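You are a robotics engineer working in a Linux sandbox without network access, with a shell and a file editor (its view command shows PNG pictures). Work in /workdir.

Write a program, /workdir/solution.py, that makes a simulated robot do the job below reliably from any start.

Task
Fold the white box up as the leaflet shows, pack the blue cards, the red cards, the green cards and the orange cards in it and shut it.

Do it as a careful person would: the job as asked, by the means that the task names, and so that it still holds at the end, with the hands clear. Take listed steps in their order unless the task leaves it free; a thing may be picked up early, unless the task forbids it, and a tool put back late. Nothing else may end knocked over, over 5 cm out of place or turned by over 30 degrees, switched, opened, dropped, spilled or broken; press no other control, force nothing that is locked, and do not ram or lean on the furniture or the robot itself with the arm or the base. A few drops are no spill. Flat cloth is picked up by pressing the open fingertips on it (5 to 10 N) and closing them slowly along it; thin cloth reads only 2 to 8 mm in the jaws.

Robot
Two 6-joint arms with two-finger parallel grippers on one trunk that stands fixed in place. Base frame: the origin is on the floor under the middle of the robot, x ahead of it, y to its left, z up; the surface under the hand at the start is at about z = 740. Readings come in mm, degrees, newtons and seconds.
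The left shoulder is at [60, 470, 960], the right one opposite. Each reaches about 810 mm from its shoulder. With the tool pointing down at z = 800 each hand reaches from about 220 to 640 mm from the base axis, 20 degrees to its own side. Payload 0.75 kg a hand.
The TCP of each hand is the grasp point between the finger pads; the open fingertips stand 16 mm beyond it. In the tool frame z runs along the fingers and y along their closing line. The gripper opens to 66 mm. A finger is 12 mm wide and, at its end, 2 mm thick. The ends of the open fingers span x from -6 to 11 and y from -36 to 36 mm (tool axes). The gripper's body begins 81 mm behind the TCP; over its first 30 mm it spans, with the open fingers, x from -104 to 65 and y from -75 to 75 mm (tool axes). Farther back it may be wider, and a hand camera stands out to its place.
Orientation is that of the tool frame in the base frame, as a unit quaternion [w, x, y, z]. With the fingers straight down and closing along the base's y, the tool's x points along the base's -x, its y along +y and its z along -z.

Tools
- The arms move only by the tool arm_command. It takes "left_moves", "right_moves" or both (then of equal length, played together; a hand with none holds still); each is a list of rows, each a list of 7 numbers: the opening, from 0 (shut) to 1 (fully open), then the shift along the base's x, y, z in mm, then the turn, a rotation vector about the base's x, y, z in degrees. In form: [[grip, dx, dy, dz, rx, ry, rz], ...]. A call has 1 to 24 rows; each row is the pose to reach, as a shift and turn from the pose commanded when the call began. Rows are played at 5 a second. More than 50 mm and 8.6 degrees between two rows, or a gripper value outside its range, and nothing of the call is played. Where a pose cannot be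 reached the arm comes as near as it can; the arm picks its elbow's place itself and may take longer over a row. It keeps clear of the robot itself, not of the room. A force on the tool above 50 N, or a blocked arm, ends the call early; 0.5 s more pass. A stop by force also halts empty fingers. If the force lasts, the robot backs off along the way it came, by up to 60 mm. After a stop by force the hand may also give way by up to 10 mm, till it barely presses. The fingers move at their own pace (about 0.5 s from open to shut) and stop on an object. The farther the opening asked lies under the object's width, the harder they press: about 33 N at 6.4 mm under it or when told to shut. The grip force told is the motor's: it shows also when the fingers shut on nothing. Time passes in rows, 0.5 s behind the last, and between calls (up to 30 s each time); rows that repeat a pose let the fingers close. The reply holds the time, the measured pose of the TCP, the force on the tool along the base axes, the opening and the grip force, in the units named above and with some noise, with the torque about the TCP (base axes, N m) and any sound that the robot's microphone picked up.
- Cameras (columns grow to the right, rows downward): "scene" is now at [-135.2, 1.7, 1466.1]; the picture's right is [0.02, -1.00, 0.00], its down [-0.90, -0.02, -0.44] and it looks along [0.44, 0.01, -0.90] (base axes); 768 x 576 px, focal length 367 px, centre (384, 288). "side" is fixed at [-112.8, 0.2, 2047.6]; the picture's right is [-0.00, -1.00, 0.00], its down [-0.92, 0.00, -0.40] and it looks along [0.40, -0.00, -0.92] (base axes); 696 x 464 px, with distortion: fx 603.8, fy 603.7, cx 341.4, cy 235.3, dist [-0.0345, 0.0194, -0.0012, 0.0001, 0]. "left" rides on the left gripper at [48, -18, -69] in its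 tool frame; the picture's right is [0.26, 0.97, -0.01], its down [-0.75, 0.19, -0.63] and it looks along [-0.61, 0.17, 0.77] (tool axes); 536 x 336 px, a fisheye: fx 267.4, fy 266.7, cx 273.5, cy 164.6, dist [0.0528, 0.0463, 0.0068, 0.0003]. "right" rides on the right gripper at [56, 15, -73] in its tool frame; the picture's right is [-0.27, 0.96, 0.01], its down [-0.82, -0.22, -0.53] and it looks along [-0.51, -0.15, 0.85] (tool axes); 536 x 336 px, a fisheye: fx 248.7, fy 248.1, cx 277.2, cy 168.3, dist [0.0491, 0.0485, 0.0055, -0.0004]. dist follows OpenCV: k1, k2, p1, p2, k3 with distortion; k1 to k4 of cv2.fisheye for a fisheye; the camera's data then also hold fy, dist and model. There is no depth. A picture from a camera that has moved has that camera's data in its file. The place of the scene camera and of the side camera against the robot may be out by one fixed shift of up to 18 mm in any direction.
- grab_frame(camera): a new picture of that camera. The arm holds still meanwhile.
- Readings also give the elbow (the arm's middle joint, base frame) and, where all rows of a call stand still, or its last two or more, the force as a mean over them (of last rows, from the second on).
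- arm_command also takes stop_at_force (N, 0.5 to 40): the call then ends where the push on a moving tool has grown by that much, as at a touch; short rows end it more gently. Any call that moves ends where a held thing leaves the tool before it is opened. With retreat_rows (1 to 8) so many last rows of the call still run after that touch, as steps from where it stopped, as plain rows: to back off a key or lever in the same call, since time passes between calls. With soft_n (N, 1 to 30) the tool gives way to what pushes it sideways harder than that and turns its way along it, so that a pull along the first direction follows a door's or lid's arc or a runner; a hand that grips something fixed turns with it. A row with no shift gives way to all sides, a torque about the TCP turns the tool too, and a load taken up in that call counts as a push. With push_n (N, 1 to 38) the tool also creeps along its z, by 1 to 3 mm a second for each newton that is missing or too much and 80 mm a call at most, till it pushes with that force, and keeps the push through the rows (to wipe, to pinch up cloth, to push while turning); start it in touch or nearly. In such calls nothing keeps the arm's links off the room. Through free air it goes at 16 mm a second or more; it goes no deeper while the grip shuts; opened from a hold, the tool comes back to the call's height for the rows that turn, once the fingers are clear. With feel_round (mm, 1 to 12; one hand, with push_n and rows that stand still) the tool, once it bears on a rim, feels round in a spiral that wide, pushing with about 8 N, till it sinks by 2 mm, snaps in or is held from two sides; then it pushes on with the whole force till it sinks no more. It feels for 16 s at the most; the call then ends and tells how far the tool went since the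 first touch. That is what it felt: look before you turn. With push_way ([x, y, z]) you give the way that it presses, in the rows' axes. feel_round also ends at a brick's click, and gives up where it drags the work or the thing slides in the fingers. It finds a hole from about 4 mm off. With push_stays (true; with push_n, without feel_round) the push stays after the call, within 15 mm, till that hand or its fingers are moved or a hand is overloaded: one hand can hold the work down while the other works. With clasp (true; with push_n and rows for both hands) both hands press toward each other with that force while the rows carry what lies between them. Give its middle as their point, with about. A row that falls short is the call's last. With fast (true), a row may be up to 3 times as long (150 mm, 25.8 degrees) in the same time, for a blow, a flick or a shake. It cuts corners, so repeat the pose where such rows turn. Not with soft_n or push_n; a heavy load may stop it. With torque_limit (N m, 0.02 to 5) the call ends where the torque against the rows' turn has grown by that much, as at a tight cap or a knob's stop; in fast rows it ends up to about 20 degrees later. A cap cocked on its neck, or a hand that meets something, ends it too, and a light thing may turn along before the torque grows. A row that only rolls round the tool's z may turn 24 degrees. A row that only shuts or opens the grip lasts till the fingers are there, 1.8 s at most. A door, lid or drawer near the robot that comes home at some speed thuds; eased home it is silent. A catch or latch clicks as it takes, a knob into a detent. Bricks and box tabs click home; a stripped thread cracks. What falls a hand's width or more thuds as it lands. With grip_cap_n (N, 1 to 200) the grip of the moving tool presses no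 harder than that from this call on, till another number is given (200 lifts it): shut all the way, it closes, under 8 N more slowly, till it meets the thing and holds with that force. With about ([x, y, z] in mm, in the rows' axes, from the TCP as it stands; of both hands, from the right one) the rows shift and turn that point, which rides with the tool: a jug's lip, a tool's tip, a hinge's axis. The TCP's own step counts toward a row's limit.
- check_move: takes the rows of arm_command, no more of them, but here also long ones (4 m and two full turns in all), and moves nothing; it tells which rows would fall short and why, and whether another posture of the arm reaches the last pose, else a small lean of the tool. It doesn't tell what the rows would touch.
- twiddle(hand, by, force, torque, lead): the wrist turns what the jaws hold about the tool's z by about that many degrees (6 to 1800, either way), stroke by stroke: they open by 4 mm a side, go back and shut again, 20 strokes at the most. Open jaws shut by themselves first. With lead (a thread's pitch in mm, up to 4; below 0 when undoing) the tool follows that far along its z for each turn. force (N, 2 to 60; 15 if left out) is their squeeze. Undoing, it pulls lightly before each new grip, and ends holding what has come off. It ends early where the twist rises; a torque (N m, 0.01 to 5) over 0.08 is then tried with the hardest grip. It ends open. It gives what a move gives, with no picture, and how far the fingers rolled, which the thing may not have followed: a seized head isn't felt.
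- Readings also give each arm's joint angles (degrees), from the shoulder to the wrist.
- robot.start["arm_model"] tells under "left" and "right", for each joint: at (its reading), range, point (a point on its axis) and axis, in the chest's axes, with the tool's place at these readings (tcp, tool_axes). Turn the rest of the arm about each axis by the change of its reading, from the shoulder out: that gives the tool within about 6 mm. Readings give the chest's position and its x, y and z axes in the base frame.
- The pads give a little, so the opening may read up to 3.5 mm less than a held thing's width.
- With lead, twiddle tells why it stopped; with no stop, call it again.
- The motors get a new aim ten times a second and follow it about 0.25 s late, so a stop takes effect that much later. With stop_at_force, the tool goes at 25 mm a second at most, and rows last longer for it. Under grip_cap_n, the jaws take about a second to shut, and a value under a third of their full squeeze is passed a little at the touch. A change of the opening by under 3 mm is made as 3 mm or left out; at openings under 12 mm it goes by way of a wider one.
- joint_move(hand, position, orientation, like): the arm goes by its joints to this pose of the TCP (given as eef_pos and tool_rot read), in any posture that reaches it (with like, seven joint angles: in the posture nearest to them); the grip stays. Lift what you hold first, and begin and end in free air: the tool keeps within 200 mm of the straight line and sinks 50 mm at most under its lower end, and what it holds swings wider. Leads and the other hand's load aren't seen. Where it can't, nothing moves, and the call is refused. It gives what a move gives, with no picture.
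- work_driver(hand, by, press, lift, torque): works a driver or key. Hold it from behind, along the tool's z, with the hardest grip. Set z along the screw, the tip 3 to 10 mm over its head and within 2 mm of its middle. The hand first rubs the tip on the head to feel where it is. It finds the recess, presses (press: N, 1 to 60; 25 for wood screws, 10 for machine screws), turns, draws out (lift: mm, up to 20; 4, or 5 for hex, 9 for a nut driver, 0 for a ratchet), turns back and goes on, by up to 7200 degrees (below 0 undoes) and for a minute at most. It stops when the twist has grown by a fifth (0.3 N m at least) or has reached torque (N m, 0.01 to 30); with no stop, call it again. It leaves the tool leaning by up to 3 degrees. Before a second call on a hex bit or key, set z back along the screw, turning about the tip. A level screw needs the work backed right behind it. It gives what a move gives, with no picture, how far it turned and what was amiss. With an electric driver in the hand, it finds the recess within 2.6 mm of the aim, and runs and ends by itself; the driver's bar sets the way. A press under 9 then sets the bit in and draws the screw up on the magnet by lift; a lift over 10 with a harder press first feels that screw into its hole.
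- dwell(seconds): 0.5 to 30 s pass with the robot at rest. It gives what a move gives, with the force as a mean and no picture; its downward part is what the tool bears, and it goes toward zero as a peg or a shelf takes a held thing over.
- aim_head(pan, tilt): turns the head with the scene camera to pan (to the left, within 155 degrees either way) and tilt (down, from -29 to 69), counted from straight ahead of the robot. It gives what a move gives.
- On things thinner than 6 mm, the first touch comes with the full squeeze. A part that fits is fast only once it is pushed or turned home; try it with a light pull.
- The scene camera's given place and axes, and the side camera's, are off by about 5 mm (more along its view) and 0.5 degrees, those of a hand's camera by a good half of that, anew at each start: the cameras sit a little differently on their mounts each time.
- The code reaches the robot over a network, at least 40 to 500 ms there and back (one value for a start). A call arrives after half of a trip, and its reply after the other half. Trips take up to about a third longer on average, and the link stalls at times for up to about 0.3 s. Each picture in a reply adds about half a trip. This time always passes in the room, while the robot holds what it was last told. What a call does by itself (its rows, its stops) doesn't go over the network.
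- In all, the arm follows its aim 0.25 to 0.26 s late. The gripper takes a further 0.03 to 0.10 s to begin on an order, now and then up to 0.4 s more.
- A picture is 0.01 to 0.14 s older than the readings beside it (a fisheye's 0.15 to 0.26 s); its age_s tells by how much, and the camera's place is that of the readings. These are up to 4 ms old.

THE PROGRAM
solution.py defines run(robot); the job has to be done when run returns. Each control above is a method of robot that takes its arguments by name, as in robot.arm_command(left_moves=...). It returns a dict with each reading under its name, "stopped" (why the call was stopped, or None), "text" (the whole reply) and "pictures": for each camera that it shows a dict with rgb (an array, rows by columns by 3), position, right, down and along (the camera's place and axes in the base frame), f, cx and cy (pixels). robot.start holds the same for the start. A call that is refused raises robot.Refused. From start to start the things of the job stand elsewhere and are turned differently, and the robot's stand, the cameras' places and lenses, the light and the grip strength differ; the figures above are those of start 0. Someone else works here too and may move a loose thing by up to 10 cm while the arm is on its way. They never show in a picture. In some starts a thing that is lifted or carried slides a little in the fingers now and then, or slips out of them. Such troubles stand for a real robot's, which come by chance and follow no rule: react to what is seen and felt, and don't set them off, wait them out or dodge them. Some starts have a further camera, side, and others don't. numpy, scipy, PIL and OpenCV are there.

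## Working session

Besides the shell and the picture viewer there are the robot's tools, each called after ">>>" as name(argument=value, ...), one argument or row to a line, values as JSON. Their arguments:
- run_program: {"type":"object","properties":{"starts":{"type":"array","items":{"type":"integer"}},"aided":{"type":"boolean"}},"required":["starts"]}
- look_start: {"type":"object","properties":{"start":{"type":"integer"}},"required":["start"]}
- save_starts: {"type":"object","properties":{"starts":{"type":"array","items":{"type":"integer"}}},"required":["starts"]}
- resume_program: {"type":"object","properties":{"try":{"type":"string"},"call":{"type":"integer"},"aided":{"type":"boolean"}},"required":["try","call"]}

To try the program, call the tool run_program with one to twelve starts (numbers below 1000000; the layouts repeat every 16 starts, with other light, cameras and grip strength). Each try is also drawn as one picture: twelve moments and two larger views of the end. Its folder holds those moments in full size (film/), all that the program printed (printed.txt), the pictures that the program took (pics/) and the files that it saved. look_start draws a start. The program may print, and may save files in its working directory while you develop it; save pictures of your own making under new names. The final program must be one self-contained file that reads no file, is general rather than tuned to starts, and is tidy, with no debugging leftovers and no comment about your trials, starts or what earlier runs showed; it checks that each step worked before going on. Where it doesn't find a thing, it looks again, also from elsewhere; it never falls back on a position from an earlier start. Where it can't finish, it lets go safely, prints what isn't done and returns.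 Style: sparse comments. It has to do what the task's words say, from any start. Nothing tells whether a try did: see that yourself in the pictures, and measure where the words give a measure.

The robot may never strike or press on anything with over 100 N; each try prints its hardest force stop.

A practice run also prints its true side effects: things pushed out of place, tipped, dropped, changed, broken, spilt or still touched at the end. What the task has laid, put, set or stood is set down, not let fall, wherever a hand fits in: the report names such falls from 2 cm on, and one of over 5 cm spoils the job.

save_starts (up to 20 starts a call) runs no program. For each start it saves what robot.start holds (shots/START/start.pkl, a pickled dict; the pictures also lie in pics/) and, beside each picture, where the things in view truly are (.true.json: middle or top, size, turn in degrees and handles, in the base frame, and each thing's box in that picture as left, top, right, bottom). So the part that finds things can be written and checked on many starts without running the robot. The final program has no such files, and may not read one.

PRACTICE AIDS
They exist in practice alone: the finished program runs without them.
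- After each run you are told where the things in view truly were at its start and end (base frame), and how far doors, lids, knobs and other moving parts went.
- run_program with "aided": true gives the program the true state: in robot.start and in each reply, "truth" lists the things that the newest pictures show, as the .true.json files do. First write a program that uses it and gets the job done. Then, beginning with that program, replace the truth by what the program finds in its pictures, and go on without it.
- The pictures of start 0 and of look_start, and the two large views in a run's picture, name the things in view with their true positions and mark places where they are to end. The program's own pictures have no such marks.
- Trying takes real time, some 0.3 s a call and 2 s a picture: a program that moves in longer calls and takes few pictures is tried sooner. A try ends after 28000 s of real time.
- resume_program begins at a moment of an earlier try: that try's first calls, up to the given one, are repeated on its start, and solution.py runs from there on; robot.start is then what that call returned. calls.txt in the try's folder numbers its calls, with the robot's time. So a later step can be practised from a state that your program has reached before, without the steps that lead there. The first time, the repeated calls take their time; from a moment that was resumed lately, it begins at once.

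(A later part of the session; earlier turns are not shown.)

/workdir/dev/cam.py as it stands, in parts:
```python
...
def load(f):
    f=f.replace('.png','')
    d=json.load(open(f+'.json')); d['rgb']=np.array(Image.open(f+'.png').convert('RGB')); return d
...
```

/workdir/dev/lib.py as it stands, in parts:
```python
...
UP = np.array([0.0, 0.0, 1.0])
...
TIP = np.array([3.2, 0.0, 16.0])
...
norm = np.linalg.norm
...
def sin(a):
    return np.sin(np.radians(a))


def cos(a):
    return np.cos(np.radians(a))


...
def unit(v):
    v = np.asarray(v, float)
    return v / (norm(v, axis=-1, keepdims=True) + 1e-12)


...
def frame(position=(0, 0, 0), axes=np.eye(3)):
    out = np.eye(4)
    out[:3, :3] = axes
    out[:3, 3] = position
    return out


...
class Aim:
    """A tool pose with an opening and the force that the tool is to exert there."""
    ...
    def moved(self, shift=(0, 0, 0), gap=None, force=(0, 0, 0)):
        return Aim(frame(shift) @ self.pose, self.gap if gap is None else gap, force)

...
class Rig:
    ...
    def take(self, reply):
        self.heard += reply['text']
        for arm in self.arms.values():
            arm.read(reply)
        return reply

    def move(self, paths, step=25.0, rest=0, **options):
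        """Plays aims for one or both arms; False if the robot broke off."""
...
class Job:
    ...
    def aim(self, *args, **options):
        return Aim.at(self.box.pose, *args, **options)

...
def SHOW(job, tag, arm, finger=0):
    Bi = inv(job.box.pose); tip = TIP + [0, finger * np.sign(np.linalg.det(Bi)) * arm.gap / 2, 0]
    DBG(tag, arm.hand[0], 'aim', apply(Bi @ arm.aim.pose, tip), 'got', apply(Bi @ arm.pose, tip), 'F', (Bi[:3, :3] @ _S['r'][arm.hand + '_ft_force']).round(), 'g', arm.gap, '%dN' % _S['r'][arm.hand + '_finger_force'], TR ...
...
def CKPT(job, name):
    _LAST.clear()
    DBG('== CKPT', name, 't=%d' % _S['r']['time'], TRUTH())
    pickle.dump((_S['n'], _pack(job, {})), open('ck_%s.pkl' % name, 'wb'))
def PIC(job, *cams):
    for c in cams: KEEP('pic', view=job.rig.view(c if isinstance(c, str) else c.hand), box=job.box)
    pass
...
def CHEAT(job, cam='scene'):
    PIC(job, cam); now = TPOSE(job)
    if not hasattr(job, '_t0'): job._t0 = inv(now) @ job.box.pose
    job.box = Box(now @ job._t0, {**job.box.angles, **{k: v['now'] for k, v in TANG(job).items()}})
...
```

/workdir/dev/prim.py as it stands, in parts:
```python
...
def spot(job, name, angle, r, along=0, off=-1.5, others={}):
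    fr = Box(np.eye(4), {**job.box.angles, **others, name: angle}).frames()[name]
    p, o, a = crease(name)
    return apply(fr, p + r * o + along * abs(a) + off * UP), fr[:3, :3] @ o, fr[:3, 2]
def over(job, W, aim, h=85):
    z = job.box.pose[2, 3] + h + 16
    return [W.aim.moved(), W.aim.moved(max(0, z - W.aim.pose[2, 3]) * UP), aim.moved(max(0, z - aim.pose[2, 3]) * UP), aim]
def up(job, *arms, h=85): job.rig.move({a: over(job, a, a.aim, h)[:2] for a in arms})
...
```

>>> resume_program(
  try="031_start0",
  call=295,
  aided=true,
)

```text
start 0: the program ran to its end; ended at 631 s after 100 calls; force stops 0; side effects: cardpack orange is still touched; picture: runs/032_start0/film.png
truly, at the start (base frame, mm): white box middle [396.0, -119.0, 742.0], turned -13.0 degrees; blue cards middle [296.0, -354.0, 750.0], turned 15.0 degrees; white box inside top [396.0, -117.0, 743.0], turned -13.0 degrees; red cards middle [373.0, 264.0, 750.0], turned -36.0 degrees; green cards middle [515.0, -391.0, 750.0], turned -160.0 degrees; orange cards middle [445.0, 348.0, 750.0], turned 169.0 degrees; white box right front ear middle [498.0, -254.0, 742.0], turned to -0.0 degrees (shut 90.0, open 0.0); white box wall top middle [365.0, -250.0, 742.0], turned to -0.0 degrees (shut 90.0, open 0.0); white box inner wall middle [358.0, -276.0, 742.0], turned to -0.0 degrees (shut 90.0, open 0.0); white box front wall middle [371.0, -222.0, 742.0], turned to -0.0 degrees (shut 90.0, open 0.0); white box left lid wing middle [327.0, 114.0, 742.0], turned to 0.0 degrees (shut 90.0, open 0.0); white box left back ear middle [293.0, 14.0, 742.0], turned to 0.0 degrees (shut 90.0, open 0.0); white box right side middle [523.0, -149.0, 742.0], turned to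 0.0 degrees (shut 90.0, open 0.0); white box lid middle [444.0, 83.0, 742.0], turned to 0.0 degrees (shut 90.0, open 0.0); white box back wall middle [420.0, -16.0, 742.0], turned to -0.0 degrees (shut 90.0, open 0.0); white box lid flap middle [466.0, 177.0, 742.0], turned to 0.0 degrees (shut 90.0, open 0.0)
truly, at the end (base frame, mm): white box middle [401.0, -26.0, 742.0], turned -1.0 degrees; blue cards middle [439.0, -32.0, 753.0], turned -91.0 degrees; white box inside top [401.0, -24.0, 743.0], turned -1.0 degrees; red cards middle [362.0, -23.0, 753.0], turned 89.0 degrees; green cards middle [441.0, -32.0, 772.0], turned 89.0 degrees; orange cards middle [361.0, -25.0, 772.0], turned -91.0 degrees; white box left side middle [294.0, -24.0, 767.0], turned to 89.3 degrees (shut 90.0, open 0.0); white box wall top middle [399.0, -105.0, 792.0], turned to 78.7 degrees (shut 90.0, open 0.0); white box inner wall middle [399.0, -101.0, 768.0], turned to 100.3 degrees (shut 90.0, open 0.0); white box left back ear middle [323.0, 55.0, 767.0], turned to 86.7 degrees (shut 90.0, open 0.0); white box left front ear middle [322.0, -103.0, 767.0], turned to 89.6 degrees (shut 90.0, open 0.0); white box front wall middle [399.0, -108.0, 767.0], turned to 89.5 degrees (shut 90.0, open 0.0); white box lid flap middle [406.0, 247.0, 819.0], turned to 79.6 degrees (shut 90.0, open 0.0); white box back wall middle [403.0, 79.0, 749.0], turned to 16.8 degrees (shut 90.0, open 0.0); white box right back ear middle [482.0, 50.0, 767.0], turned to 92.0 degrees (shut 90.0, open 0.0); white box right side middle [508.0, -28.0, 767.0], turned to 88.7 degrees (shut 90.0, open 0.0)
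truly, parts that move: white box right front ear turns from 90 (shut) to 0 (open) degrees: -0 at the start, -0 to 89.6 on the way, 89.6 at the end; white box wall top turns from 90 (shut) to 0 (open) degrees: -0 at the start, -0 to 79.5 on the way, 78.7 at the end; white box inner wall turns from 90 (shut) to 0 (open) degrees: -0 at the start, -0 to 101.2 on the way, 100.3 at the end; white box front wall turns from 90 (shut) to 0 (open) degrees: -0 at the start, -0 to 89.8 on the way, 89.5 at the end; white box left lid wing turns from 90 (shut) to 0 (open) degrees: 0 at the start, 0 to 88.8 on the way, 88.8 at the end; white box left back ear turns from 90 (shut) to 0 (open) degrees: 0 at the start, 0 to 86.7 on the way, 86.7 at the end; white box right side turns from 90 (shut) to 0 (open) degrees: 0 at the start, 0 to 88.7 on the way, 88.7 at the end; white box lid turns from 90 (shut) to 0 (open) degrees: 0 at the start, -0.4 to 11.4 on the way, -0.4 at the end
```

```bash
cd /workdir && ./lg; ./m . 3 520 300-400 >/dev/null; python3 - <<'E'
import pickle
L,_=pickle.load(open('/workdir/runs/032_start0/log.pkl','rb'))
print([(n,list(r['pictures'])[0][0]) for n,_,_,r in L if r['pictures']])
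E
```

```text
runs/032_start0 23:36
298 tray r aim [-30.  -78.2  23.3] got [-30.7 -79.1  22. ] F [2. 0. 4.] g 8.4 33N | T [401, -174, 742] y-1 t0 front=90 inner=101 Lbe=84 Lside=89 Rbe=92 Rfe=90 Rside=89 top=80
303 blue 5.0 5 15.0 -89.9
306 down r aim [-102.3 -275.2    2.7] got [-104.6 -275.8    1.9] F [1. 0. 3.] g 66.0 0N | T [397, -79, 742] y0 t0 Lwing=89 flap=89
307 shut r aim [-102.3 -275.2    2.7] got [-104.5 -275.5    0.8] F [-1.  0.  9.] g 55.8 32N | T [397, -79, 742] y0 t0 
312 above r aim [39.9  0.3 65.4] got [40.3  1.9 65. ] F [ 2.  2. -2.] g 55.8 32N | T [397, -79, 742] y0 t0 Rwing=89
313 set r aim [40.   0.6  7.4] got [38.5  0.8  4.2] F [0. 0. 2.] g 55.8 33N | T [397, -79, 742] y0 t0 
318 red 38.5 25 -19.0 90.1
324 down l aim [-25.7 365.8   8.1] got [-27.6 367.3   8.6] F [-3.  1.  3.] g 65.1 0N | T [397, -79, 742] y0 t0 
325 shut l aim [-25.7 365.8   8.1] got [-27.3 367.2   7.7] F [ 1. -0.  3.] g 55.8 32N | T [397, -79, 742] y0 t0 
331 above l aim [-40.1  -3.3  67.1] got [-38.9  -3.6  67.2] F [ 3. -6. -2.] g 55.8 33N | T [397, -79, 742] y0 t0 
332 set l aim [-40.   -3.    9.1] got [-38.9  -1.6   9.6] F [ 0. -1.  5.] g 55.8 33N | T [397, -79, 742] y0 t0 
337 green 1.9 0 20.0 -89.9
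343 down r aim [ 117.2 -312.4    2.4] got [ 118.7 -311.2    2.8] F [0. 0. 3.] g 63.9 0N | T [397, -79, 742] y0 t0 
344 shut r aim [ 117.2 -312.4    2.4] got [ 118.2 -311.4    1.3] F [3. 0. 6.] g 55.8 32N | T [397, -79, 742] y0 t0 
349 above r aim [39.9 -0.2 66. ] got [40.6 -1.2 66.9] F [-1. -2. -3.] g 55.8 32N | T [397, -79, 742] y0 t0 
350 set r aim [40. -0. 26.] got [40.1 -2.5 24.4] F [-2. -3.  3.] g 55.8 33N | T [397, -79, 742] y0 t0 
355 orange 32.0 30 -11.0 90.1
361 down l aim [ 44.8 427.4   9. ] got [ 42.5 426.2   8.3] F [-8.  2.  2.] g 63.9 0N | T [397, -79, 742] y0 t0 
362 shut l aim [ 44.8 427.4   9. ] got [ 43. 426.   8.] F [-1.  0.  2.] g 55.8 32N | T [397, -79, 742] y0 t0 
368 above l aim [-40.1  -3.8  68.5] got [-39.8  -2.6  67.6] F [ 1. -2. -1.] g 55.8 32N | T [397, -79, 742] y0 t0 
369 set l aim [-40.   -3.5  28.5] got [-40.4  -3.   28.6] F [-5.  6.  7.] g 55.8 33N | T [397, -79, 742] y0 t0 
376 tray r aim [-30.  -78.2  23.3] got [-28.8 -79.3  25.6] F [-0.  1.  6.] g 8.4 33N | T [397, -80, 742] y0 t0 
381 == CKPT packed t=605 | T [401, -26, 742] y-1 t0 front=90 inner=100 Lbe=84 Lwing=89 Lside=89 flap=89 Rwing=89 top=79
383 hold r aim [-40.   10.   39.7] got [-38.2   9.4  41.3] F [ 3.  4. 19.] g 0.0 25N | T [401, -26, 742] y-1 t0 Rbe=92 Rside=89
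387 20 l aim [  0.  267.5  90.2] got [ -0.3 265.   92.3] F [-2. -1. -6.] g 1.8 32N | T [401, -26, 742] y-1 t0 back=14 Lfe=90 lid=10 flap=77
389 40 l aim [  0.  228.7 149.9] got [ -0.5 227.2 148.6] F [-4.  4. -3.] g 1.8 33N | T [401, -26, 742] y-1 t0 back=32 lid=11 flap=69
391 60 l aim [  0.  171.6 193.2] got [ -0.7 171.1 190.7] F [-8. 10. -6.] g 1.8 33N | T [401, -26, 742] y-1 t0 back=52 Lbe=87 flap=60
395 == CKPT lidfree t=630 | T [401, -26, 742] y-1 t0 back=17 front=90 inner=100 Lbe=87 Lfe=90 Lside=89 flap=80 Rbe=92 Rside=89 top=79
[(303, 's'), (305, 'r'), (312, 'r'), (316, 'r'), (318, 's'), (323, 'l'), (331, 'l'), (335, 'l'), (337, 's'), (342, 'r'), (349, 'r'), (353, 'r'), (355, 's'), (360, 'l'), (368, 'l'), (372, 'l'), (374, 's'), (381, 's'), (387, 'r'), (389, 'r'), (391, 'r'), (395, 's')]
```

```bash
cd /workdir && cat > dev/e19.py <<'E'
def main(job, resumed):
    rig = job.rig; L, F = job.lid_arm, job.front_arm
    def under(a, out=0):
        q, r, t = spot(job, 'back', a, 202, off=-1.5)
        return job.aim(q + [0, out - 4, -22], (0, 40, 0), 0)
    def on(b, off=0, T=1.5, s=105):
        q, r, t = spot(job, 'lid', b, s, off=-3 - off, others=dict(back=90))
        return job.aim(q, (0, np.interp(b, (0, 90), (40, 30)), 0), 0, 0, T * t)
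    fs = (0, -45, 0)
    if resumed == 'lidfree':
        rig.move({L: [L.aim.moved(gap=0), under(17, 35).moved(80 * UP), under(17, 35)]})
        rig.move({L: [under(a) for a in range(17, 61, 10)]}, step=12); SHOW(job, 'a57', L)
        up(job, F); rig.move({F: [job.aim((0, -100, 85), fs, 0), job.aim((0, -95, 40), fs, 0)]}); rig.move({F: [job.aim((0, -85, 40), fs, 0)]}, step=4); PIC(job, F); SHOW(job, 'stop', F)
        rig.move({L: [under(a) for a in (70, 80, 88)] + [on(0, 2, 0)]}, step=12); SHOW(job, 'a90', L); PIC(job, F)
        for b in (10, 20, 30, 40, 50, 60, 68):
            rig.move({L: [on(b)]}, step=6); SHOW(job, b, L); PIC(job, F)
        CKPT(job, 'ajar')
    rig.move({F: [job.aim((0, -100, 45), fs, 0), job.aim((0, -95, 80), fs, 0), job.aim((0, -65, 80), fs, 0)]}, step=8); SHOW(job, 'tuck', F); PIC(job, F)
    rig.move({F: [job.aim((0, -65, z), fs, 0) for z in (75, 70, 65, 61, 61, 61)], L: [on(b) for b in (70, 72, 74, 76, 78, 80)]}, step=8); SHOW(job, 'in', L); PIC(job, F)
    rig.move({F: [job.aim((0, -105, 65), fs, 0)]}, step=10)
    rig.move({L: [on(85), on(90, T=6)]}, step=4); SHOW(job, 'shut', L); PIC(job, F)
    up(job, L, F, h=130); rig.take(rig.robot.dwell(seconds=3)); PIC(job, F, L); CHEAT(job); CKPT(job, 'shut')
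E
./build e19 032:lidfree && ./dry
```

```text
resume runs/032_start0 call 395
dry ok: 18 moves, 37 s
```

>>> resume_program(
  try="032_start0",
  call=395,
  aided=true,
)

```text
start 0: the program ran to its end; ended at 673 s after 34 calls; force stops 0; side effects: cardbox lid is still touched; picture: runs/033_start0/film.png
truly, at the start (base frame, mm): white box middle [396.0, -119.0, 742.0], turned -13.0 degrees; blue cards middle [296.0, -354.0, 750.0], turned 15.0 degrees; white box inside top [396.0, -117.0, 743.0], turned -13.0 degrees; red cards middle [373.0, 264.0, 750.0], turned -36.0 degrees; green cards middle [515.0, -391.0, 750.0], turned -160.0 degrees; orange cards middle [445.0, 348.0, 750.0], turned 169.0 degrees; white box right front ear middle [498.0, -254.0, 742.0], turned to -0.0 degrees (shut 90.0, open 0.0); white box wall top middle [365.0, -250.0, 742.0], turned to -0.0 degrees (shut 90.0, open 0.0); white box inner wall middle [358.0, -276.0, 742.0], turned to -0.0 degrees (shut 90.0, open 0.0); white box front wall middle [371.0, -222.0, 742.0], turned to -0.0 degrees (shut 90.0, open 0.0); white box left lid wing middle [327.0, 114.0, 742.0], turned to 0.0 degrees (shut 90.0, open 0.0); white box left back ear middle [293.0, 14.0, 742.0], turned to 0.0 degrees (shut 90.0, open 0.0); white box right side middle [523.0, -149.0, 742.0], turned to 0.0 degrees (shut 90.0, open 0.0); white box lid middle [444.0, 83.0, 742.0], turned to 0.0 degrees (shut 90.0, open 0.0); white box back wall middle [420.0, -16.0, 742.0], turned to -0.0 degrees (shut 90.0, open 0.0); white box lid flap middle [466.0, 177.0, 742.0], turned to 0.0 degrees (shut 90.0, open 0.0)
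truly, at the end (base frame, mm): white box middle [401.0, -26.0, 742.0], turned -1.0 degrees; blue cards middle [439.0, -32.0, 753.0], turned -91.0 degrees; white box inside top [401.0, -25.0, 743.0], turned -1.0 degrees; red cards middle [362.0, -24.0, 753.0], turned 89.0 degrees; green cards middle [441.0, -32.0, 772.0], turned 89.0 degrees; orange cards middle [360.0, -26.0, 772.0], turned -90.0 degrees; white box lid flap middle [400.0, -73.0, 864.0], turned to 89.8 degrees (shut 90.0, open 0.0); white box lid middle [401.0, 0.0, 836.0], turned to 61.7 degrees (shut 90.0, open 0.0); white box wall top middle [399.0, -105.0, 792.0], turned to 78.7 degrees (shut 90.0, open 0.0); white box right lid wing middle [503.0, -15.0, 822.0], turned to 89.0 degrees (shut 90.0, open 0.0); white box left lid wing middle [298.0, -12.0, 822.0], turned to 88.8 degrees (shut 90.0, open 0.0); white box front wall middle [399.0, -108.0, 767.0], turned to 89.5 degrees (shut 90.0, open 0.0); white box inner wall middle [399.0, -101.0, 768.0], turned to 100.3 degrees (shut 90.0, open 0.0); white box back wall middle [402.0, 59.0, 766.0], turned to 82.1 degrees (shut 90.0, open 0.0); white box right side middle [507.0, -28.0, 767.0], turned to 89.5 degrees (shut 90.0, open 0.0); white box left side middle [294.0, -24.0, 767.0], turned to 89.5 degrees (shut 90.0, open 0.0)
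truly, parts that move: white box right front ear turns from 90 (shut) to 0 (open) degrees: -0 at the start, -0 to 89.6 on the way, 89.6 at the end; white box wall top turns from 90 (shut) to 0 (open) degrees: -0 at the start, -0 to 79.5 on the way, 78.7 at the end; white box inner wall turns from 90 (shut) to 0 (open) degrees: -0 at the start, -0 to 101.2 on the way, 100.3 at the end; white box front wall turns from 90 (shut) to 0 (open) degrees: -0 at the start, -0 to 89.8 on the way, 89.5 at the end; white box left lid wing turns from 90 (shut) to 0 (open) degrees: 0 at the start, 0 to 88.8 on the way, 88.8 at the end; white box left back ear turns from 90 (shut) to 0 (open) degrees: 0 at the start, 0 to 86.7 on the way, 86.7 at the end; white box right side turns from 90 (shut) to 0 (open) degrees: 0 at the start, 0 to 89.5 on the way, 89.5 at the end; white box lid turns from 90 (shut) to 0 (open) degrees: 0 at the start, -0.4 to 92.4 on the way, 61.7 at the end
```

```bash
cd /workdir && ./lg; ./m . 4 400 396-450
```

```text
runs/033_start0 23:41
397 a57 l aim [ -0.  188.8 148.1] got [  1.6 193.  148.9] F [-0.  1. -5.] g 0.0 25N | T [401, -26, 742] y-1 t0 back=48 front=90 inner=100 Lbe=87 Lwing=89 Lside=89 lid=8 flap=80 Rwing=89 top=79
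401 stop r aim [ -0. -85.  40.] got [  1.9 -85.4  43.5] F [-4. -4.  2.] g 0.0 25N | T [401, -26, 742] y-1 t0 Rside=89
402 a90 l aim [  0.   86.5 155.6] got [  1.4  87.9 157.2] F [1. 1. 3.] g 0.0 25N | T [401, -26, 742] y-1 t0 back=81
404 10 l aim [ -0.   66.2 154.5] got [  0.2  67.  153.9] F [-6.  8. -0.] g 0.0 25N | T [401, -26, 742] y-1 t0 back=89
406 20 l aim [ -0.   48.4 150.3] got [  2.3  51.2 150.2] F [-6.  7.  1.] g 0.0 25N | T [401, -26, 742] y-1 t0 lid=17
408 30 l aim [ -0.   31.6 143. ] got [  3.3  34.4 142.2] F [-6.  7.  1.] g 0.0 25N | T [401, -26, 742] y-1 t0 lid=27 Rbe=92
410 40 l aim [ -0.   16.3 133. ] got [  3.2  19.7 133.3] F [-6.  7.  1.] g 0.0 25N | T [401, -26, 742] y-1 t0 lid=36
412 50 l aim [ -0.    3.  120.4] got [  3.1   6.8 121.6] F [-5.  7.  3.] g 0.0 24N | T [401, -26, 742] y-1 t0 lid=46
414 60 l aim [ -0.   -7.9 105.7] got [  2.9  -4.8 106.7] F [-6.  7.  2.] g 0.0 25N | T [401, -26, 742] y-1 t0 lid=57
416 68 l aim [ -0.  -14.7  92.7] got [  2.5 -12.1  92.4] F [-6.  7.  1.] g 0.0 25N | T [401, -26, 742] y-1 t0 lid=66
417 == CKPT ajar t=658 | T [401, -26, 742] y-1 t0 back=90 front=90 inner=100 Lwing=89 lid=66 flap=80 Rbe=92 Rwing=89 Rside=89 top=79
418 tuck r aim [ -0. -65.  80.] got [  3.  -66.9  82.9] F [-5. -5.  2.] g 0.0 25N | T [401, -26, 742] y-1 t0 flap=102
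420 in l aim [  0.  -21.4  71.8] got [  2.3 -18.7  73.1] F [-7.  9.  5.] g 0.0 25N | T [401, -26, 742] y-1 t0 Lfe=90 lid=78 flap=113
423 shut l aim [ -0.  -23.5  53.6] got [  1.6 -20.   48.7] F [-4.  5.  4.] g 0.0 25N | T [401, -26, 742] y-1 t0 Lside=89 lid=92 flap=90
429 == CKPT shut t=672 | T [401, -26, 742] y-1 t0 back=82 front=90 inner=100 Lwing=89 Lside=90 lid=62 flap=90 Rwing=89 Rside=90 top=79
```

View /workdir/pics/a.png

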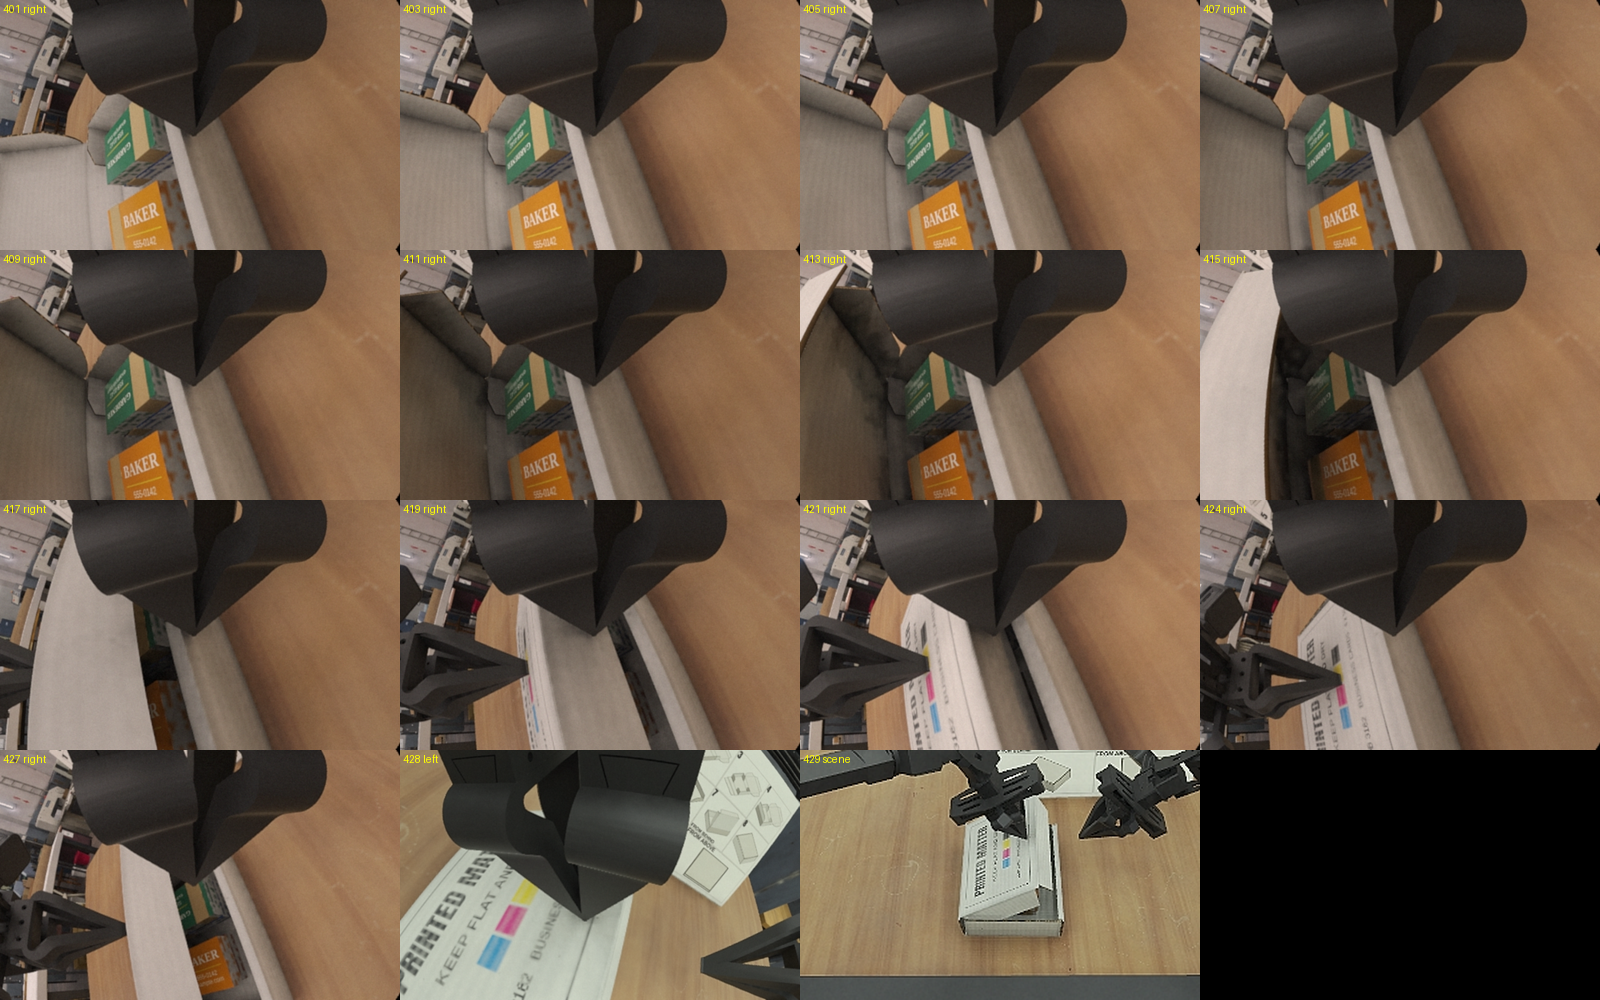

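```bash
cd /workdir && cat > dev/e20.py <<'E'
def between(job, a, b, back):
    y = unit(b - a); z = -unit(back - y * (y @ back))
    y = y * np.sign(np.cross(y, z) @ [-1, 1, 0])
    axes = np.array([np.cross(y, z), y, z]).T
    return Aim(job.box.pose @ frame((a + b) / 2 - axes @ TIP, axes) @ np.diag([1, np.sign(np.linalg.det(job.box.pose)), 1, 1]), norm(b - a))
def main(job, resumed):
    rig = job.rig; L, F = job.lid_arm, job.front_arm; U = -68
    if resumed == 'packed':
        for p, q, st in (((80, 215), (140, 215), (-10, 15, 0)), ((-80, 215), (-140, 215), (10, 10, 0)), ((0, 262), (0, 321), (0, -5, -90))):
            rig.move({F: over(job, F, job.aim((-40, -20, 50), (-10, -30, 0), 0))}) if p[0] == 80 else 0
            rig.move({F: [job.aim((-40, -20, 41), (-10, -30, 0), 0, 0, -28 * UP)]}, step=6)
            rig.move({L: over(job, L, job.aim((*p, 30), st, 0))}); rig.move({L: [job.aim((*(np.add(p, q) / 2), 30), st, 0), job.aim((*(np.array(p) * .15 + np.array(q) * .85), 17), st, 0)]}, step=8); SHOW(job, 'unbend', L); up(job, L)
        CHEAT(job); CKPT(job, 'soft')
    def g(a, T, gap=0):
        q, r, t = spot(job, "back", a, 202, U / 2, off=0); l = 20 - .7 * a
        return job.aim(q + 20 * np.array([0, sin(l), cos(l)]), (0, l, 0), gap, 0, T * t)
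    def under(a, out=0):
        q, r, t = spot(job, 'back', a, 202, U, off=-1.5)
        return job.aim(q + [0, out - 4, -22], (0, 40, 0), 0)
    def lid(b, off=0): return spot(job, 'lid', b, 105, U, off=-3 - off, others=dict(back=90))
    def on(b, off=0, T=1.5):
        q, r, t = lid(b, off)
        return job.aim(q, (0, np.interp(b, (0, 90), (40, 30)), 0), 0, 0, T * t)
    wing = lambda end, b, w: spot(job, end + ' wing', w, 29, 28, -5, dict(back=90, lid=b))[0]
    straddle = lambda b, w: between(job, lid(b, 1)[0], wing('near', b, w), np.array([-.3, .2, 1]))
    guide = lambda b, w: job.aim(wing('far', b, w), (20, -50, 0), 0)
    fs = (0, -45, 0)
    if resumed in ('packed', 'soft'):
        rig.move({L: over(job, L, g(0, 0, 44))}); rig.move({L: [g(0, 0)]}, rest=2)
        rig.move({L: [g(a, 1) for a in range(10, 61, 10)]}, step=12); SHOW(job, 'raised', L)
        rig.move({L: [g(a, 0) for a in (50, 40, 30, 22)]}, step=14); rig.move({L: [L.aim.moved(gap=60)]}, rest=2); up(job, L, h=130); SHOW(job, 'free', L)
        rig.move({L: [L.aim.moved(gap=0), under(17, 45).moved(80 * UP), under(17, 45)]})
        rig.move({L: [under(a) for a in range(17, 61, 10)]}, step=12); SHOW(job, 'a57', L)
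        up(job, F); rig.move({F: [job.aim((U, -100, 85), fs, 0), job.aim((U, -95, 40), fs, 0)]}); rig.move({F: [job.aim((U, -85, 40), fs, 0)]}, step=4)
        rig.move({L: [under(a) for a in (70, 80, 88)] + [on(0, 2, 0)]}, step=12)
        rig.move({L: [on(10), on(20), on(30), on(24)]}, step=6); SHOW(job, 'broke', L); PIC(job, F); CKPT(job, 'upright')
    if resumed != 'ajar':
        rig.move({L: [straddle(24, 0)], F: [job.aim((U, -105, 45), fs, 0), job.aim((150, -100, 110), (10, -50, 0), 0), guide(24, 50).moved((15, 0, 0))]}, step=15); PIC(job, F, L); SHOW(job, 'open', L)
        rig.move({L: [straddle(24, w) for w in (30, 60, 80, 103)], F: [guide(24, w) for w in (50, 60, 80, 103)]}, step=5); PIC(job, F, L); SHOW(job, 'wings', F)
        for b in (34, 44, 54):
            rig.move({L: [straddle(b, 103)], F: [guide(b, 103)]}, step=6); SHOW(job, b, F)
        PIC(job, F, L)
        rig.move({L: [straddle(54, w) for w in (70, 35, 0)] + [on(58), on(66)], F: [guide(54, 60), job.aim((135, -115, 100), fs, 0), job.aim((0, -115, 100), fs, 0)]}, step=12); SHOW(job, 'ajar', L); PIC(job, F)
        CKPT(job, 'ajar')
    rig.move({F: [job.aim(spot(job, 'flap', w, 28, 0, -3, dict(back=90, lid=66))[0], fs, 0) for w in (50, 75, 102)]}, step=8); SHOW(job, 'tuck', F); PIC(job, F)
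    rig.move({F: [job.aim((0, -67, z), fs, 0) for z in (75, 70, 65, 61, 61, 61)], L: [on(b) for b in (70, 72, 74, 76, 78, 80)]}, step=8); SHOW(job, 'in', L); PIC(job, F)
    rig.move({F: [job.aim((0, -105, 65), fs, 0)]}, step=10)
    rig.move({L: [on(85), on(90, T=6)]}, step=4); SHOW(job, 'shut', L); PIC(job, F)
    up(job, L, F, h=130); SHOW(job, 'off', L); rig.take(rig.robot.dwell(seconds=10)); PIC(job, F, L); CHEAT(job); CKPT(job, 'shut')
E
./build e20 032:packed && ./dry
```

```text
resume runs/032_start0 call 381
27 ['l', 'r'] main:32 {'reach': 591}Traceback (most recent call last):
  File "/workdir/./dry", line 49, in <module>
    main(job,RESUME[0]); print('dry ok: %d moves, %d s'%(rig.robot.n,rig.robot.t))
    ~~~~^^^^^^^^^^^^^^^
  File "solution.py", line 924, in main
    rig.move({L: [straddle(24, 0)], F: [job.aim((U, -105, 45), fs, 0), job.aim((150, -100, 110), (10, -50, 0), 0), guide(24, 50).moved((15, 0, 0))]}, step=15); PIC(job, F, L); SHOW(job, 'open', L)
    ~~~~~~~~^^^^^^^^^^^^^^^^^^^^^^^^^^^^^^^^^^^^^^^^^^^^^^^^^^^^^^^^^^^^^^^^^^^^^^^^^^^^^^^^^^^^^^^^^^^^^^^^^^^^^^^^^^^^^^^^^^^^^^^^^^^^^^^^^^^^^^^^^^^^^^^^^^
  File "solution.py", line 563, in move
    poses = [arm.order(aim) for aim in part]
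             ~~~~~~~~~^^^^^
  File "/workdir/./dry", line 18, in o2
    p=order(s,aim); rec[s.hand].append((aim,p,s.q)); return p
  File "solution.py", line 194, in order
    raise Trouble(f'a place is out of the {self.hand} arm\'s reach')
sol.Trouble: a place is out of the right arm's reach
```

```bash
cd /workdir && sed -i 's/(20, -50, 0), 0)/(12, -58, 0), 0)/; s/job.aim((150, -100, 110), (10, -50, 0), 0), guide(24, 50).moved((15, 0, 0))/job.aim((138, -100, 110), (10, -50, 0), 0), guide(24, 50).moved((13, 0, 0))/' dev/e20.py && ./build e20 032:packed && ./dry
```

```text
resume runs/032_start0 call 381
28 ['l', 'r'] main:32 {'reach': 580}
32 ['l', 'r'] main:35 {'trunk': 4}
dry ok: 39 moves, 101 s
```

```bash
cd /workdir && sed -i 's/np.array(\[-.3, .2, 1\])/np.array([-.25, .1, 1])/' dev/e20.py && ./build e20 032:packed && ./dry
```

```text
resume runs/032_start0 call 381
28 ['l', 'r'] main:32 {'reach': 580}
32 ['l', 'r'] main:35 {'trunk': 9}
dry ok: 39 moves, 101 s
```

>>> resume_program(
  try="032_start0",
  call=381,
  aided=true,
)

```text
start 0: the program ran to its end; ended at 717 s after 55 calls; force stops 0; side effects: cardbox lid is still touched; picture: runs/034_start0/film.png
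truly, at the start (base frame, mm): white box middle [396.0, -119.0, 742.0], turned -13.0 degrees; blue cards middle [296.0, -354.0, 750.0], turned 15.0 degrees; white box inside top [396.0, -117.0, 743.0], turned -13.0 degrees; red cards middle [373.0, 264.0, 750.0], turned -36.0 degrees; green cards middle [515.0, -391.0, 750.0], turned -160.0 degrees; orange cards middle [445.0, 348.0, 750.0], turned 169.0 degrees; white box right front ear middle [498.0, -254.0, 742.0], turned to -0.0 degrees (shut 90.0, open 0.0); white box wall top middle [365.0, -250.0, 742.0], turned to -0.0 degrees (shut 90.0, open 0.0); white box inner wall middle [358.0, -276.0, 742.0], turned to -0.0 degrees (shut 90.0, open 0.0); white box front wall middle [371.0, -222.0, 742.0], turned to -0.0 degrees (shut 90.0, open 0.0); white box left lid wing middle [327.0, 114.0, 742.0], turned to 0.0 degrees (shut 90.0, open 0.0); white box left back ear middle [293.0, 14.0, 742.0], turned to 0.0 degrees (shut 90.0, open 0.0); white box right side middle [523.0, -149.0, 742.0], turned to 0.0 degrees (shut 90.0, open 0.0); white box lid middle [444.0, 83.0, 742.0], turned to 0.0 degrees (shut 90.0, open 0.0); white box back wall middle [420.0, -16.0, 742.0], turned to -0.0 degrees (shut 90.0, open 0.0); white box lid flap middle [466.0, 177.0, 742.0], turned to 0.0 degrees (shut 90.0, open 0.0)
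truly, at the end (base frame, mm): white box middle [451.0, -73.0, 742.0], turned 18.0 degrees; blue cards middle [484.0, -65.0, 753.0], turned -73.0 degrees; white box inside top [450.0, -71.0, 743.0], turned 18.0 degrees; red cards middle [407.0, -78.0, 753.0], turned 106.0 degrees; green cards middle [484.0, -62.0, 772.0], turned 107.0 degrees; orange cards middle [406.0, -76.0, 772.0], turned -74.0 degrees; white box left lid wing middle [336.0, -66.0, 859.0], turned to 75.5 degrees (shut 90.0, open 0.0); white box lid middle [431.0, -15.0, 862.0], turned to 28.7 degrees (shut 90.0, open 0.0); white box lid flap middle [446.0, -59.0, 931.0], turned to 76.9 degrees (shut 90.0, open 0.0); white box left back ear middle [351.0, -24.0, 767.0], turned to 91.1 degrees (shut 90.0, open 0.0); white box wall top middle [476.0, -148.0, 792.0], turned to 78.7 degrees (shut 90.0, open 0.0); white box left front ear middle [402.0, -172.0, 767.0], turned to 89.9 degrees (shut 90.0, open 0.0); white box left side middle [349.0, -107.0, 767.0], turned to 88.5 degrees (shut 90.0, open 0.0); white box inner wall middle [474.0, -144.0, 768.0], turned to 100.3 degrees (shut 90.0, open 0.0); white box front wall middle [477.0, -151.0, 767.0], turned to 89.6 degrees (shut 90.0, open 0.0); white box back wall middle [424.0, 8.0, 766.0], turned to 81.9 degrees (shut 90.0, open 0.0)
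truly, parts that move: white box right front ear turns from 90 (shut) to 0 (open) degrees: -0 at the start, -0 to 89.6 on the way, 89.6 at the end; white box wall top turns from 90 (shut) to 0 (open) degrees: -0 at the start, -0 to 79.5 on the way, 78.7 at the end; white box inner wall turns from 90 (shut) to 0 (open) degrees: -0 at the start, -0 to 101.2 on the way, 100.3 at the end; white box front wall turns from 90 (shut) to 0 (open) degrees: -0 at the start, -0 to 89.8 on the way, 89.6 at the end; white box left lid wing turns from 90 (shut) to 0 (open) degrees: 0 at the start, 0 to 104.7 on the way, 75.5 at the end; white box left back ear turns from 90 (shut) to 0 (open) degrees: 0 at the start, 0 to 104.2 on the way, 91.1 at the end; white box right side turns from 90 (shut) to 0 (open) degrees: 0 at the start, 0 to 88.7 on the way, 88.5 at the end; white box lid turns from 90 (shut) to 0 (open) degrees: 0 at the start, -0.5 to 41.5 on the way, 28.7 at the end
```

```bash
cd /workdir && ./lg; ./m . 4 400 382-480
```

```text
runs/034_start0 23:52
385 unbend l aim [131.  215.   17.8] got [126.9 212.6  17.7] F [-10.   2.   2.] g 0.0 24N | T [401, -26, 742] y-1 t0 front=90 inner=100 Lbe=84 Lside=89 flap=89 Rbe=92 Rfe=90 Rwing=24 top=79
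389 unbend l aim [-131.   215.    17.8] got [-126.4  215.9   19.8] F [ 6. -2.  0.] g 0.0 25N | T [401, -26, 742] y-1 t0 Lwing=28
393 unbend l aim [ -0.  312.1  17.4] got [ -0.3 308.4  18.9] F [ 2. -4.  3.] g 0.0 24N | T [401, -26, 742] y-1 t0 Lwing=60 flap=25 Rwing=56
395 == CKPT soft t=637 | T [401, -26, 742] y-1 t0 front=90 inner=100 Lbe=84 Lside=89 flap=56 Rfe=90 Rside=89 top=79
398 raised l aim [-34. 175. 195.] got [-35.1 174.7 193.2] F [-6.  8. -5.] g 1.8 32N | T [401, -26, 742] y-1 t0 back=51 Lbe=87 Lwing=60 lid=11 flap=50
401 free l aim [-34.1 270.2 131.5] got [-34.6 271.3 132.9] F [-0. -0. -4.] g 59.7 0N | T [401, -26, 742] y-1 t0 back=16 lid=-0 flap=63
403 a57 l aim [-68.  188.8 148.1] got [-67.2 190.9 150.2] F [-1.  2. -5.] g 0.0 25N | T [401, -26, 742] y-1 t0 back=49 lid=9
408 broke l aim [-68.   41.5 147.7] got [-66.3  40.3 150.4] F [ 5. -5. -1.] g 0.0 25N | T [401, -26, 742] y-1 t0 back=90 Lbe=90 lid=22
409 == CKPT upright t=673 | T [401, -26, 742] y-1 t0 back=90 front=90 inner=100 Lbe=90 Lwing=60 Lside=89 lid=22 flap=63 Rwing=57 top=79
413 open l aim [-99.5  43.  148.1] got [-96.8  45.9 147.5] F [-4.  9. -0.] g 62.7 0N | T [397, -30, 742] y2 t0 Lwing=62 lid=19 Rbe=92 Rfe=90 Rside=89
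416 wings r aim [100.3  12.2 134.3] got [103.6  10.4 137.5] F [10.  6. -3.] g 0.0 25N | T [399, -33, 742] y3 t0 Lwing=104 Rwing=78
417 34 r aim [100.3  -1.2 121. ] got [101.6  -0.3 125.6] F [ 8.  6. -3.] g 0.0 26N | T [401, -33, 742] y3 t0 lid=26
418 44 r aim [100.3 -12.2 105.6] got [103.5 -12.6 110.5] F [0. 1. 2.] g 0.0 26N | T [401, -33, 742] y3 t0 lid=36 Rwing=73
419 54 r aim [100.3 -20.2  88.5] got [102.8 -21.   93.1] F [1. 0. 2.] g 0.0 25N | T [404, -37, 742] y5 t0 lid=42
423 ajar l aim [-68.  -13.2  96. ] got [-67.1 -12.4 100.7] F [-6. 10.  6.] g 0.0 25N | T [439, -54, 742] y13 t0 Lwing=79 Rwing=71
424 == CKPT ajar t=695 | T [439, -54, 742] y13 t0 back=91 front=90 inner=100 Lbe=91 Lfe=90 Lwing=79 Lside=89 lid=41 flap=62 top=79
425 tuck r aim [ -0.  -66.9  86. ] got [  4.6 -73.   85.5] F [-5. -8.  1.] g 0.0 25N | T [440, -54, 742] y13 t0 flap=83
427 in l aim [-68.  -21.4  71.8] got [-61.  -27.5  99.6] F [-7. 14. 22.] g 0.0 25N | T [445, -64, 742] y15 t0 Lbe=96 Lwing=77 flap=110
430 shut l aim [-68.  -23.5  53.6] got [-57.3 -35.1  96. ] F [-10.  19.  31.] g 0.0 26N | T [450, -71, 742] y17 t0 Lbe=104 flap=77 Rwing=71
432 off l aim [-68.1 -23.9 131.9] got [-65.7 -22.6 131.9] F [-0.  2. -4.] g 0.0 25N | T [451, -73, 742] y18 t0 back=82 Lbe=91 lid=29
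436 == CKPT shut t=716 | T [451, -73, 742] y18 t0 back=82 front=90 inner=100 Lbe=91 Lfe=90 Lwing=76 Lside=88 lid=29 flap=77 top=79
```

View /workdir/pics/a.png

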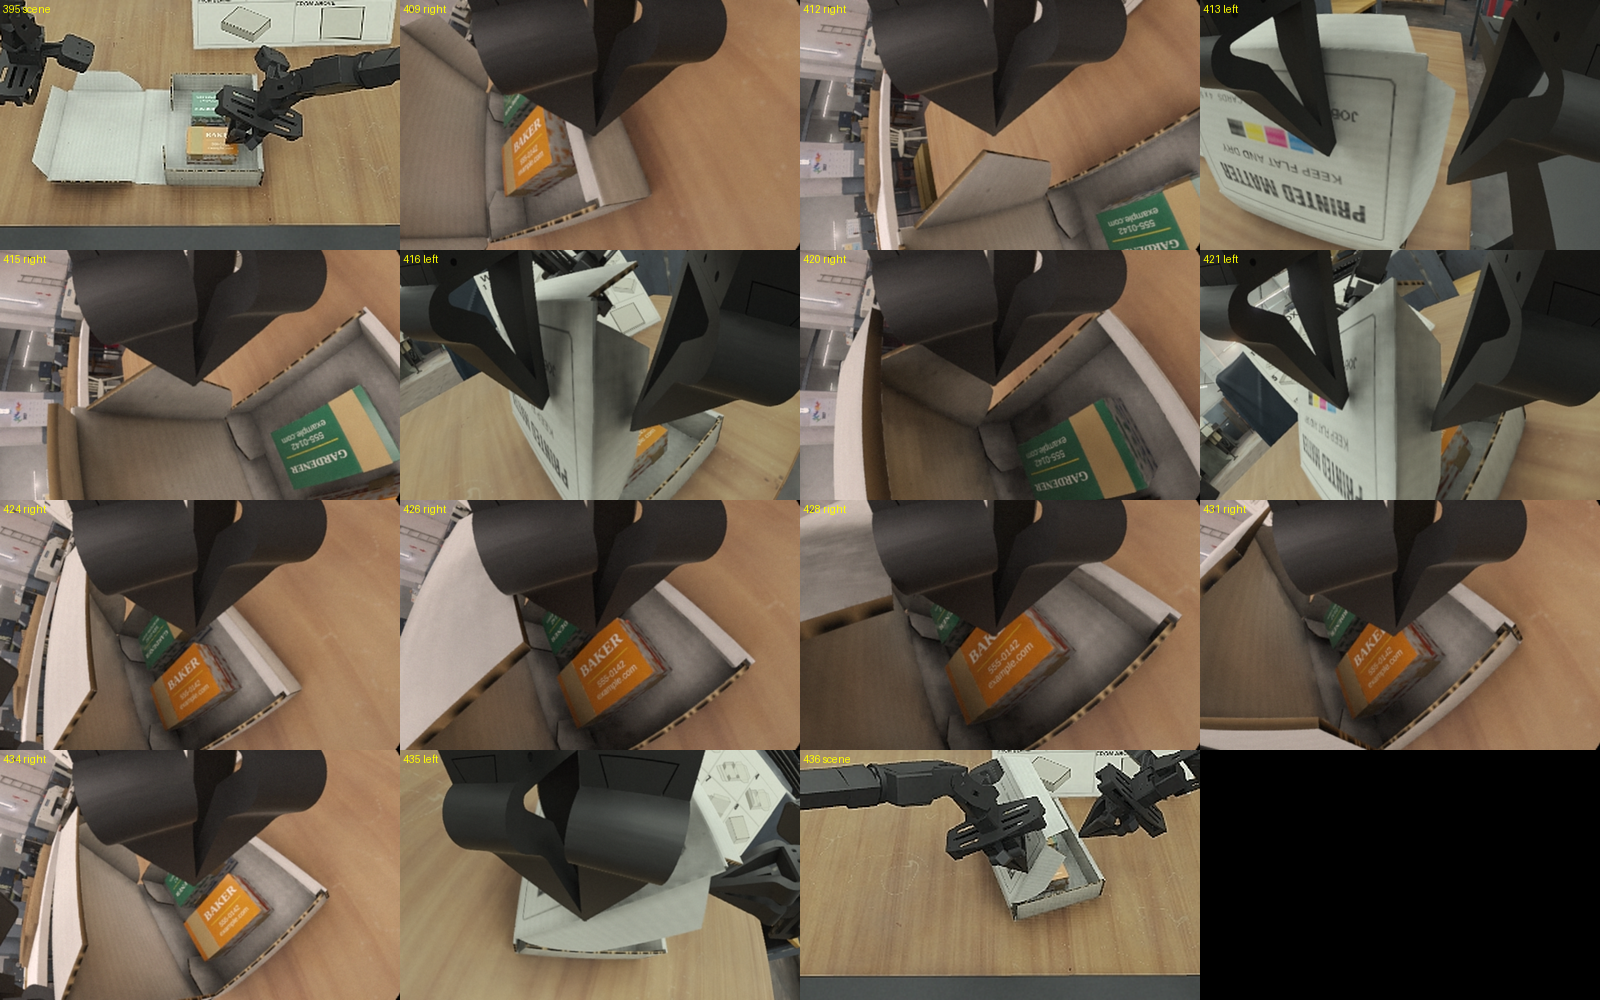

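```bash
cd /workdir && cat dev/e12.py; cut -c1-20,75-220 runs/024_start0/log.txt
```

```text
def main(job, resumed):
    rig = job.rig; L, F = job.lid_arm, job.front_arm
    CHEAT(job)
    hold(job, L, (55, 70), (0, 28, 30))
    name, ws, along = 'near side', (-3, -20, 90), 30
    f = int(np.sign(attitude(*ws)[:, 1] @ [-1, 0, 0]))
    def fw(a, T=5):
        q, r, t = spot(job, name, a, 49 if a < 80 else 36, along)
        return job.aim(q - 10 * UP * (a < 80), ws, 24, f, T * t * min(1, a / 100 + .2))
    def bw(a, T=2):
        q, r, t = spot(job, name, a, 49 if a > 100 else 36, along, 1.5)
        return job.aim(q - 10 * UP * (a > 100), ws, 24, -f, -T * t)
    rig.move({F: over(job, F, fw(55, 0))})
    now = 65
    for back, forth in ((45, 138), (25, 138), (50, 138), (20, 110)):
        rig.move({F: [bw(a) for a in np.linspace(now, back, 4)]}, step=8); SHOW(job, 'back', F, -f)
        rig.move({F: [bw(a, 0) for a in np.linspace(back, now, 4)]}, step=8); SHOW(job, ' rest', F, -f)
        rig.move({F: [fw(a) for a in np.linspace(now - 20, forth, 7)]}, step=8); SHOW(job, 'forth', F, f)
        for a in (110, 95, 80, 65, 55):
            rig.move({F: [fw(a, 0)]}, step=8); SHOW(job, ' rest', F, f)
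            now = 90 if DRY else TANG(job)[name]['now']
            if now > a + 12: break
68 back r aim [-131..] g 23.7 | T [417, -81, 742] y-3 t0 Lside=49 Rside=68
69  rest r aim [-120. -3.] g 23.7 | T [417, -81, 742] y-3 t0 Lside=53
70 forth r aim [-80. g 24.0 | T [417, -81, 742] y-3 t0 Lbe=-2 Lfe=-2 Lside=136
71  rest r aim [-95. g 23.7 | T [417, -81, 742] y-3 t0 Lside=106
72  rest r aim [-104. -3.] g 23.7 | T [417, -81, 742] y-3 t0 Lside=92
73  rest r aim [-114. -3.] g 23.7 | T [417, -81, 742] y-3 t0 Lside=82
74  rest r aim [-128. -4.] g 23.7 | T [417, -81, 742] y-3 t0 Lside=73
75  rest r aim [-135. -1.] g 23.7 | T [417, -81, 742] y-3 t0 
76 back r aim [-138..] g 23.7 | T [417, -81, 742] y-3 t0 Lside=25
77  rest r aim [-1163.] g 23.7 | T [417, -81, 742] y-3 t0 Lside=50
78 forth r aim [-80. g 23.7 | T [417, -81, 742] y-4 t0 Lbe=-4 Lfe=-4 Lside=137
79  rest r aim [-95.23.4 | T [417, -81, 742] y-4 t0 Lbe=-1 Lfe=-1 Lside=112
80  rest r aim [-104 g 23.7 | T [417, -81, 742] y-4 t0 Lside=100
81  rest r aim [-1147.] g 23.7 | T [417, -81, 742] y-4 t0 Lside=87
82  rest r aim [-1281.] g 23.7 | T [417, -81, 742] y-4 t0 Lside=63
83  rest r aim [-1353.] g 23.7 | T [417, -81, 742] y-4 t0 Lside=56
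84 back r aim [-128..] g 23.7 | T [417, -81, 742] y-4 t0 Lside=52
85  rest r aim [-125. -3.] g 23.7 | T [417, -81, 742] y-4 t0 Lside=55
86 forth r aim [-80. g 24.0 | T [417, -81, 742] y-4 t0 Lside=135
87  rest r aim [-95. g 23.7 | T [417, -81, 742] y-4 t0 Lside=107
88  rest r aim [-104. -4.] g 23.7 | T [417, -81, 742] y-4 t0 Lside=91
89  rest r aim [-114. -2.] g 23.7 | T [417, -81, 742] y-4 t0 Lside=81
90  rest r aim [-128. -3.] g 23.7 | T [417, -81, 742] y-4 t0 Lside=74
91  rest r aim [-135. -2.] g 23.7 | T [417, -81, 742] y-4 t0 
92 back r aim [-140..] g 23.7 | T [417, -81, 742] y-4 t0 Lside=20
93  rest r aim [-115. -3.] g 23.7 | T [417, -81, 742] y-4 t0 Lside=46
94 forth r aim [-95. g 23.7 | T [417, -80, 742] y-4 t0 Lside=116
95  rest r aim [-95. g 23.4 | T [417, -80, 742] y-4 t0 
96  rest r aim [-104 g 23.7 | T [417, -80, 742] y-4 t0 Lside=99
97  rest r aim [-1146.] g 23.7 | T [417, -80, 742] y-4 t0 Lside=85
98  rest r aim [-1281.] g 23.7 | T [417, -80, 742] y-4 t0 Lside=61
99  rest r aim [-1352.] g 23.7 | T [417, -80, 742] y-4 t0 Lside=53
```

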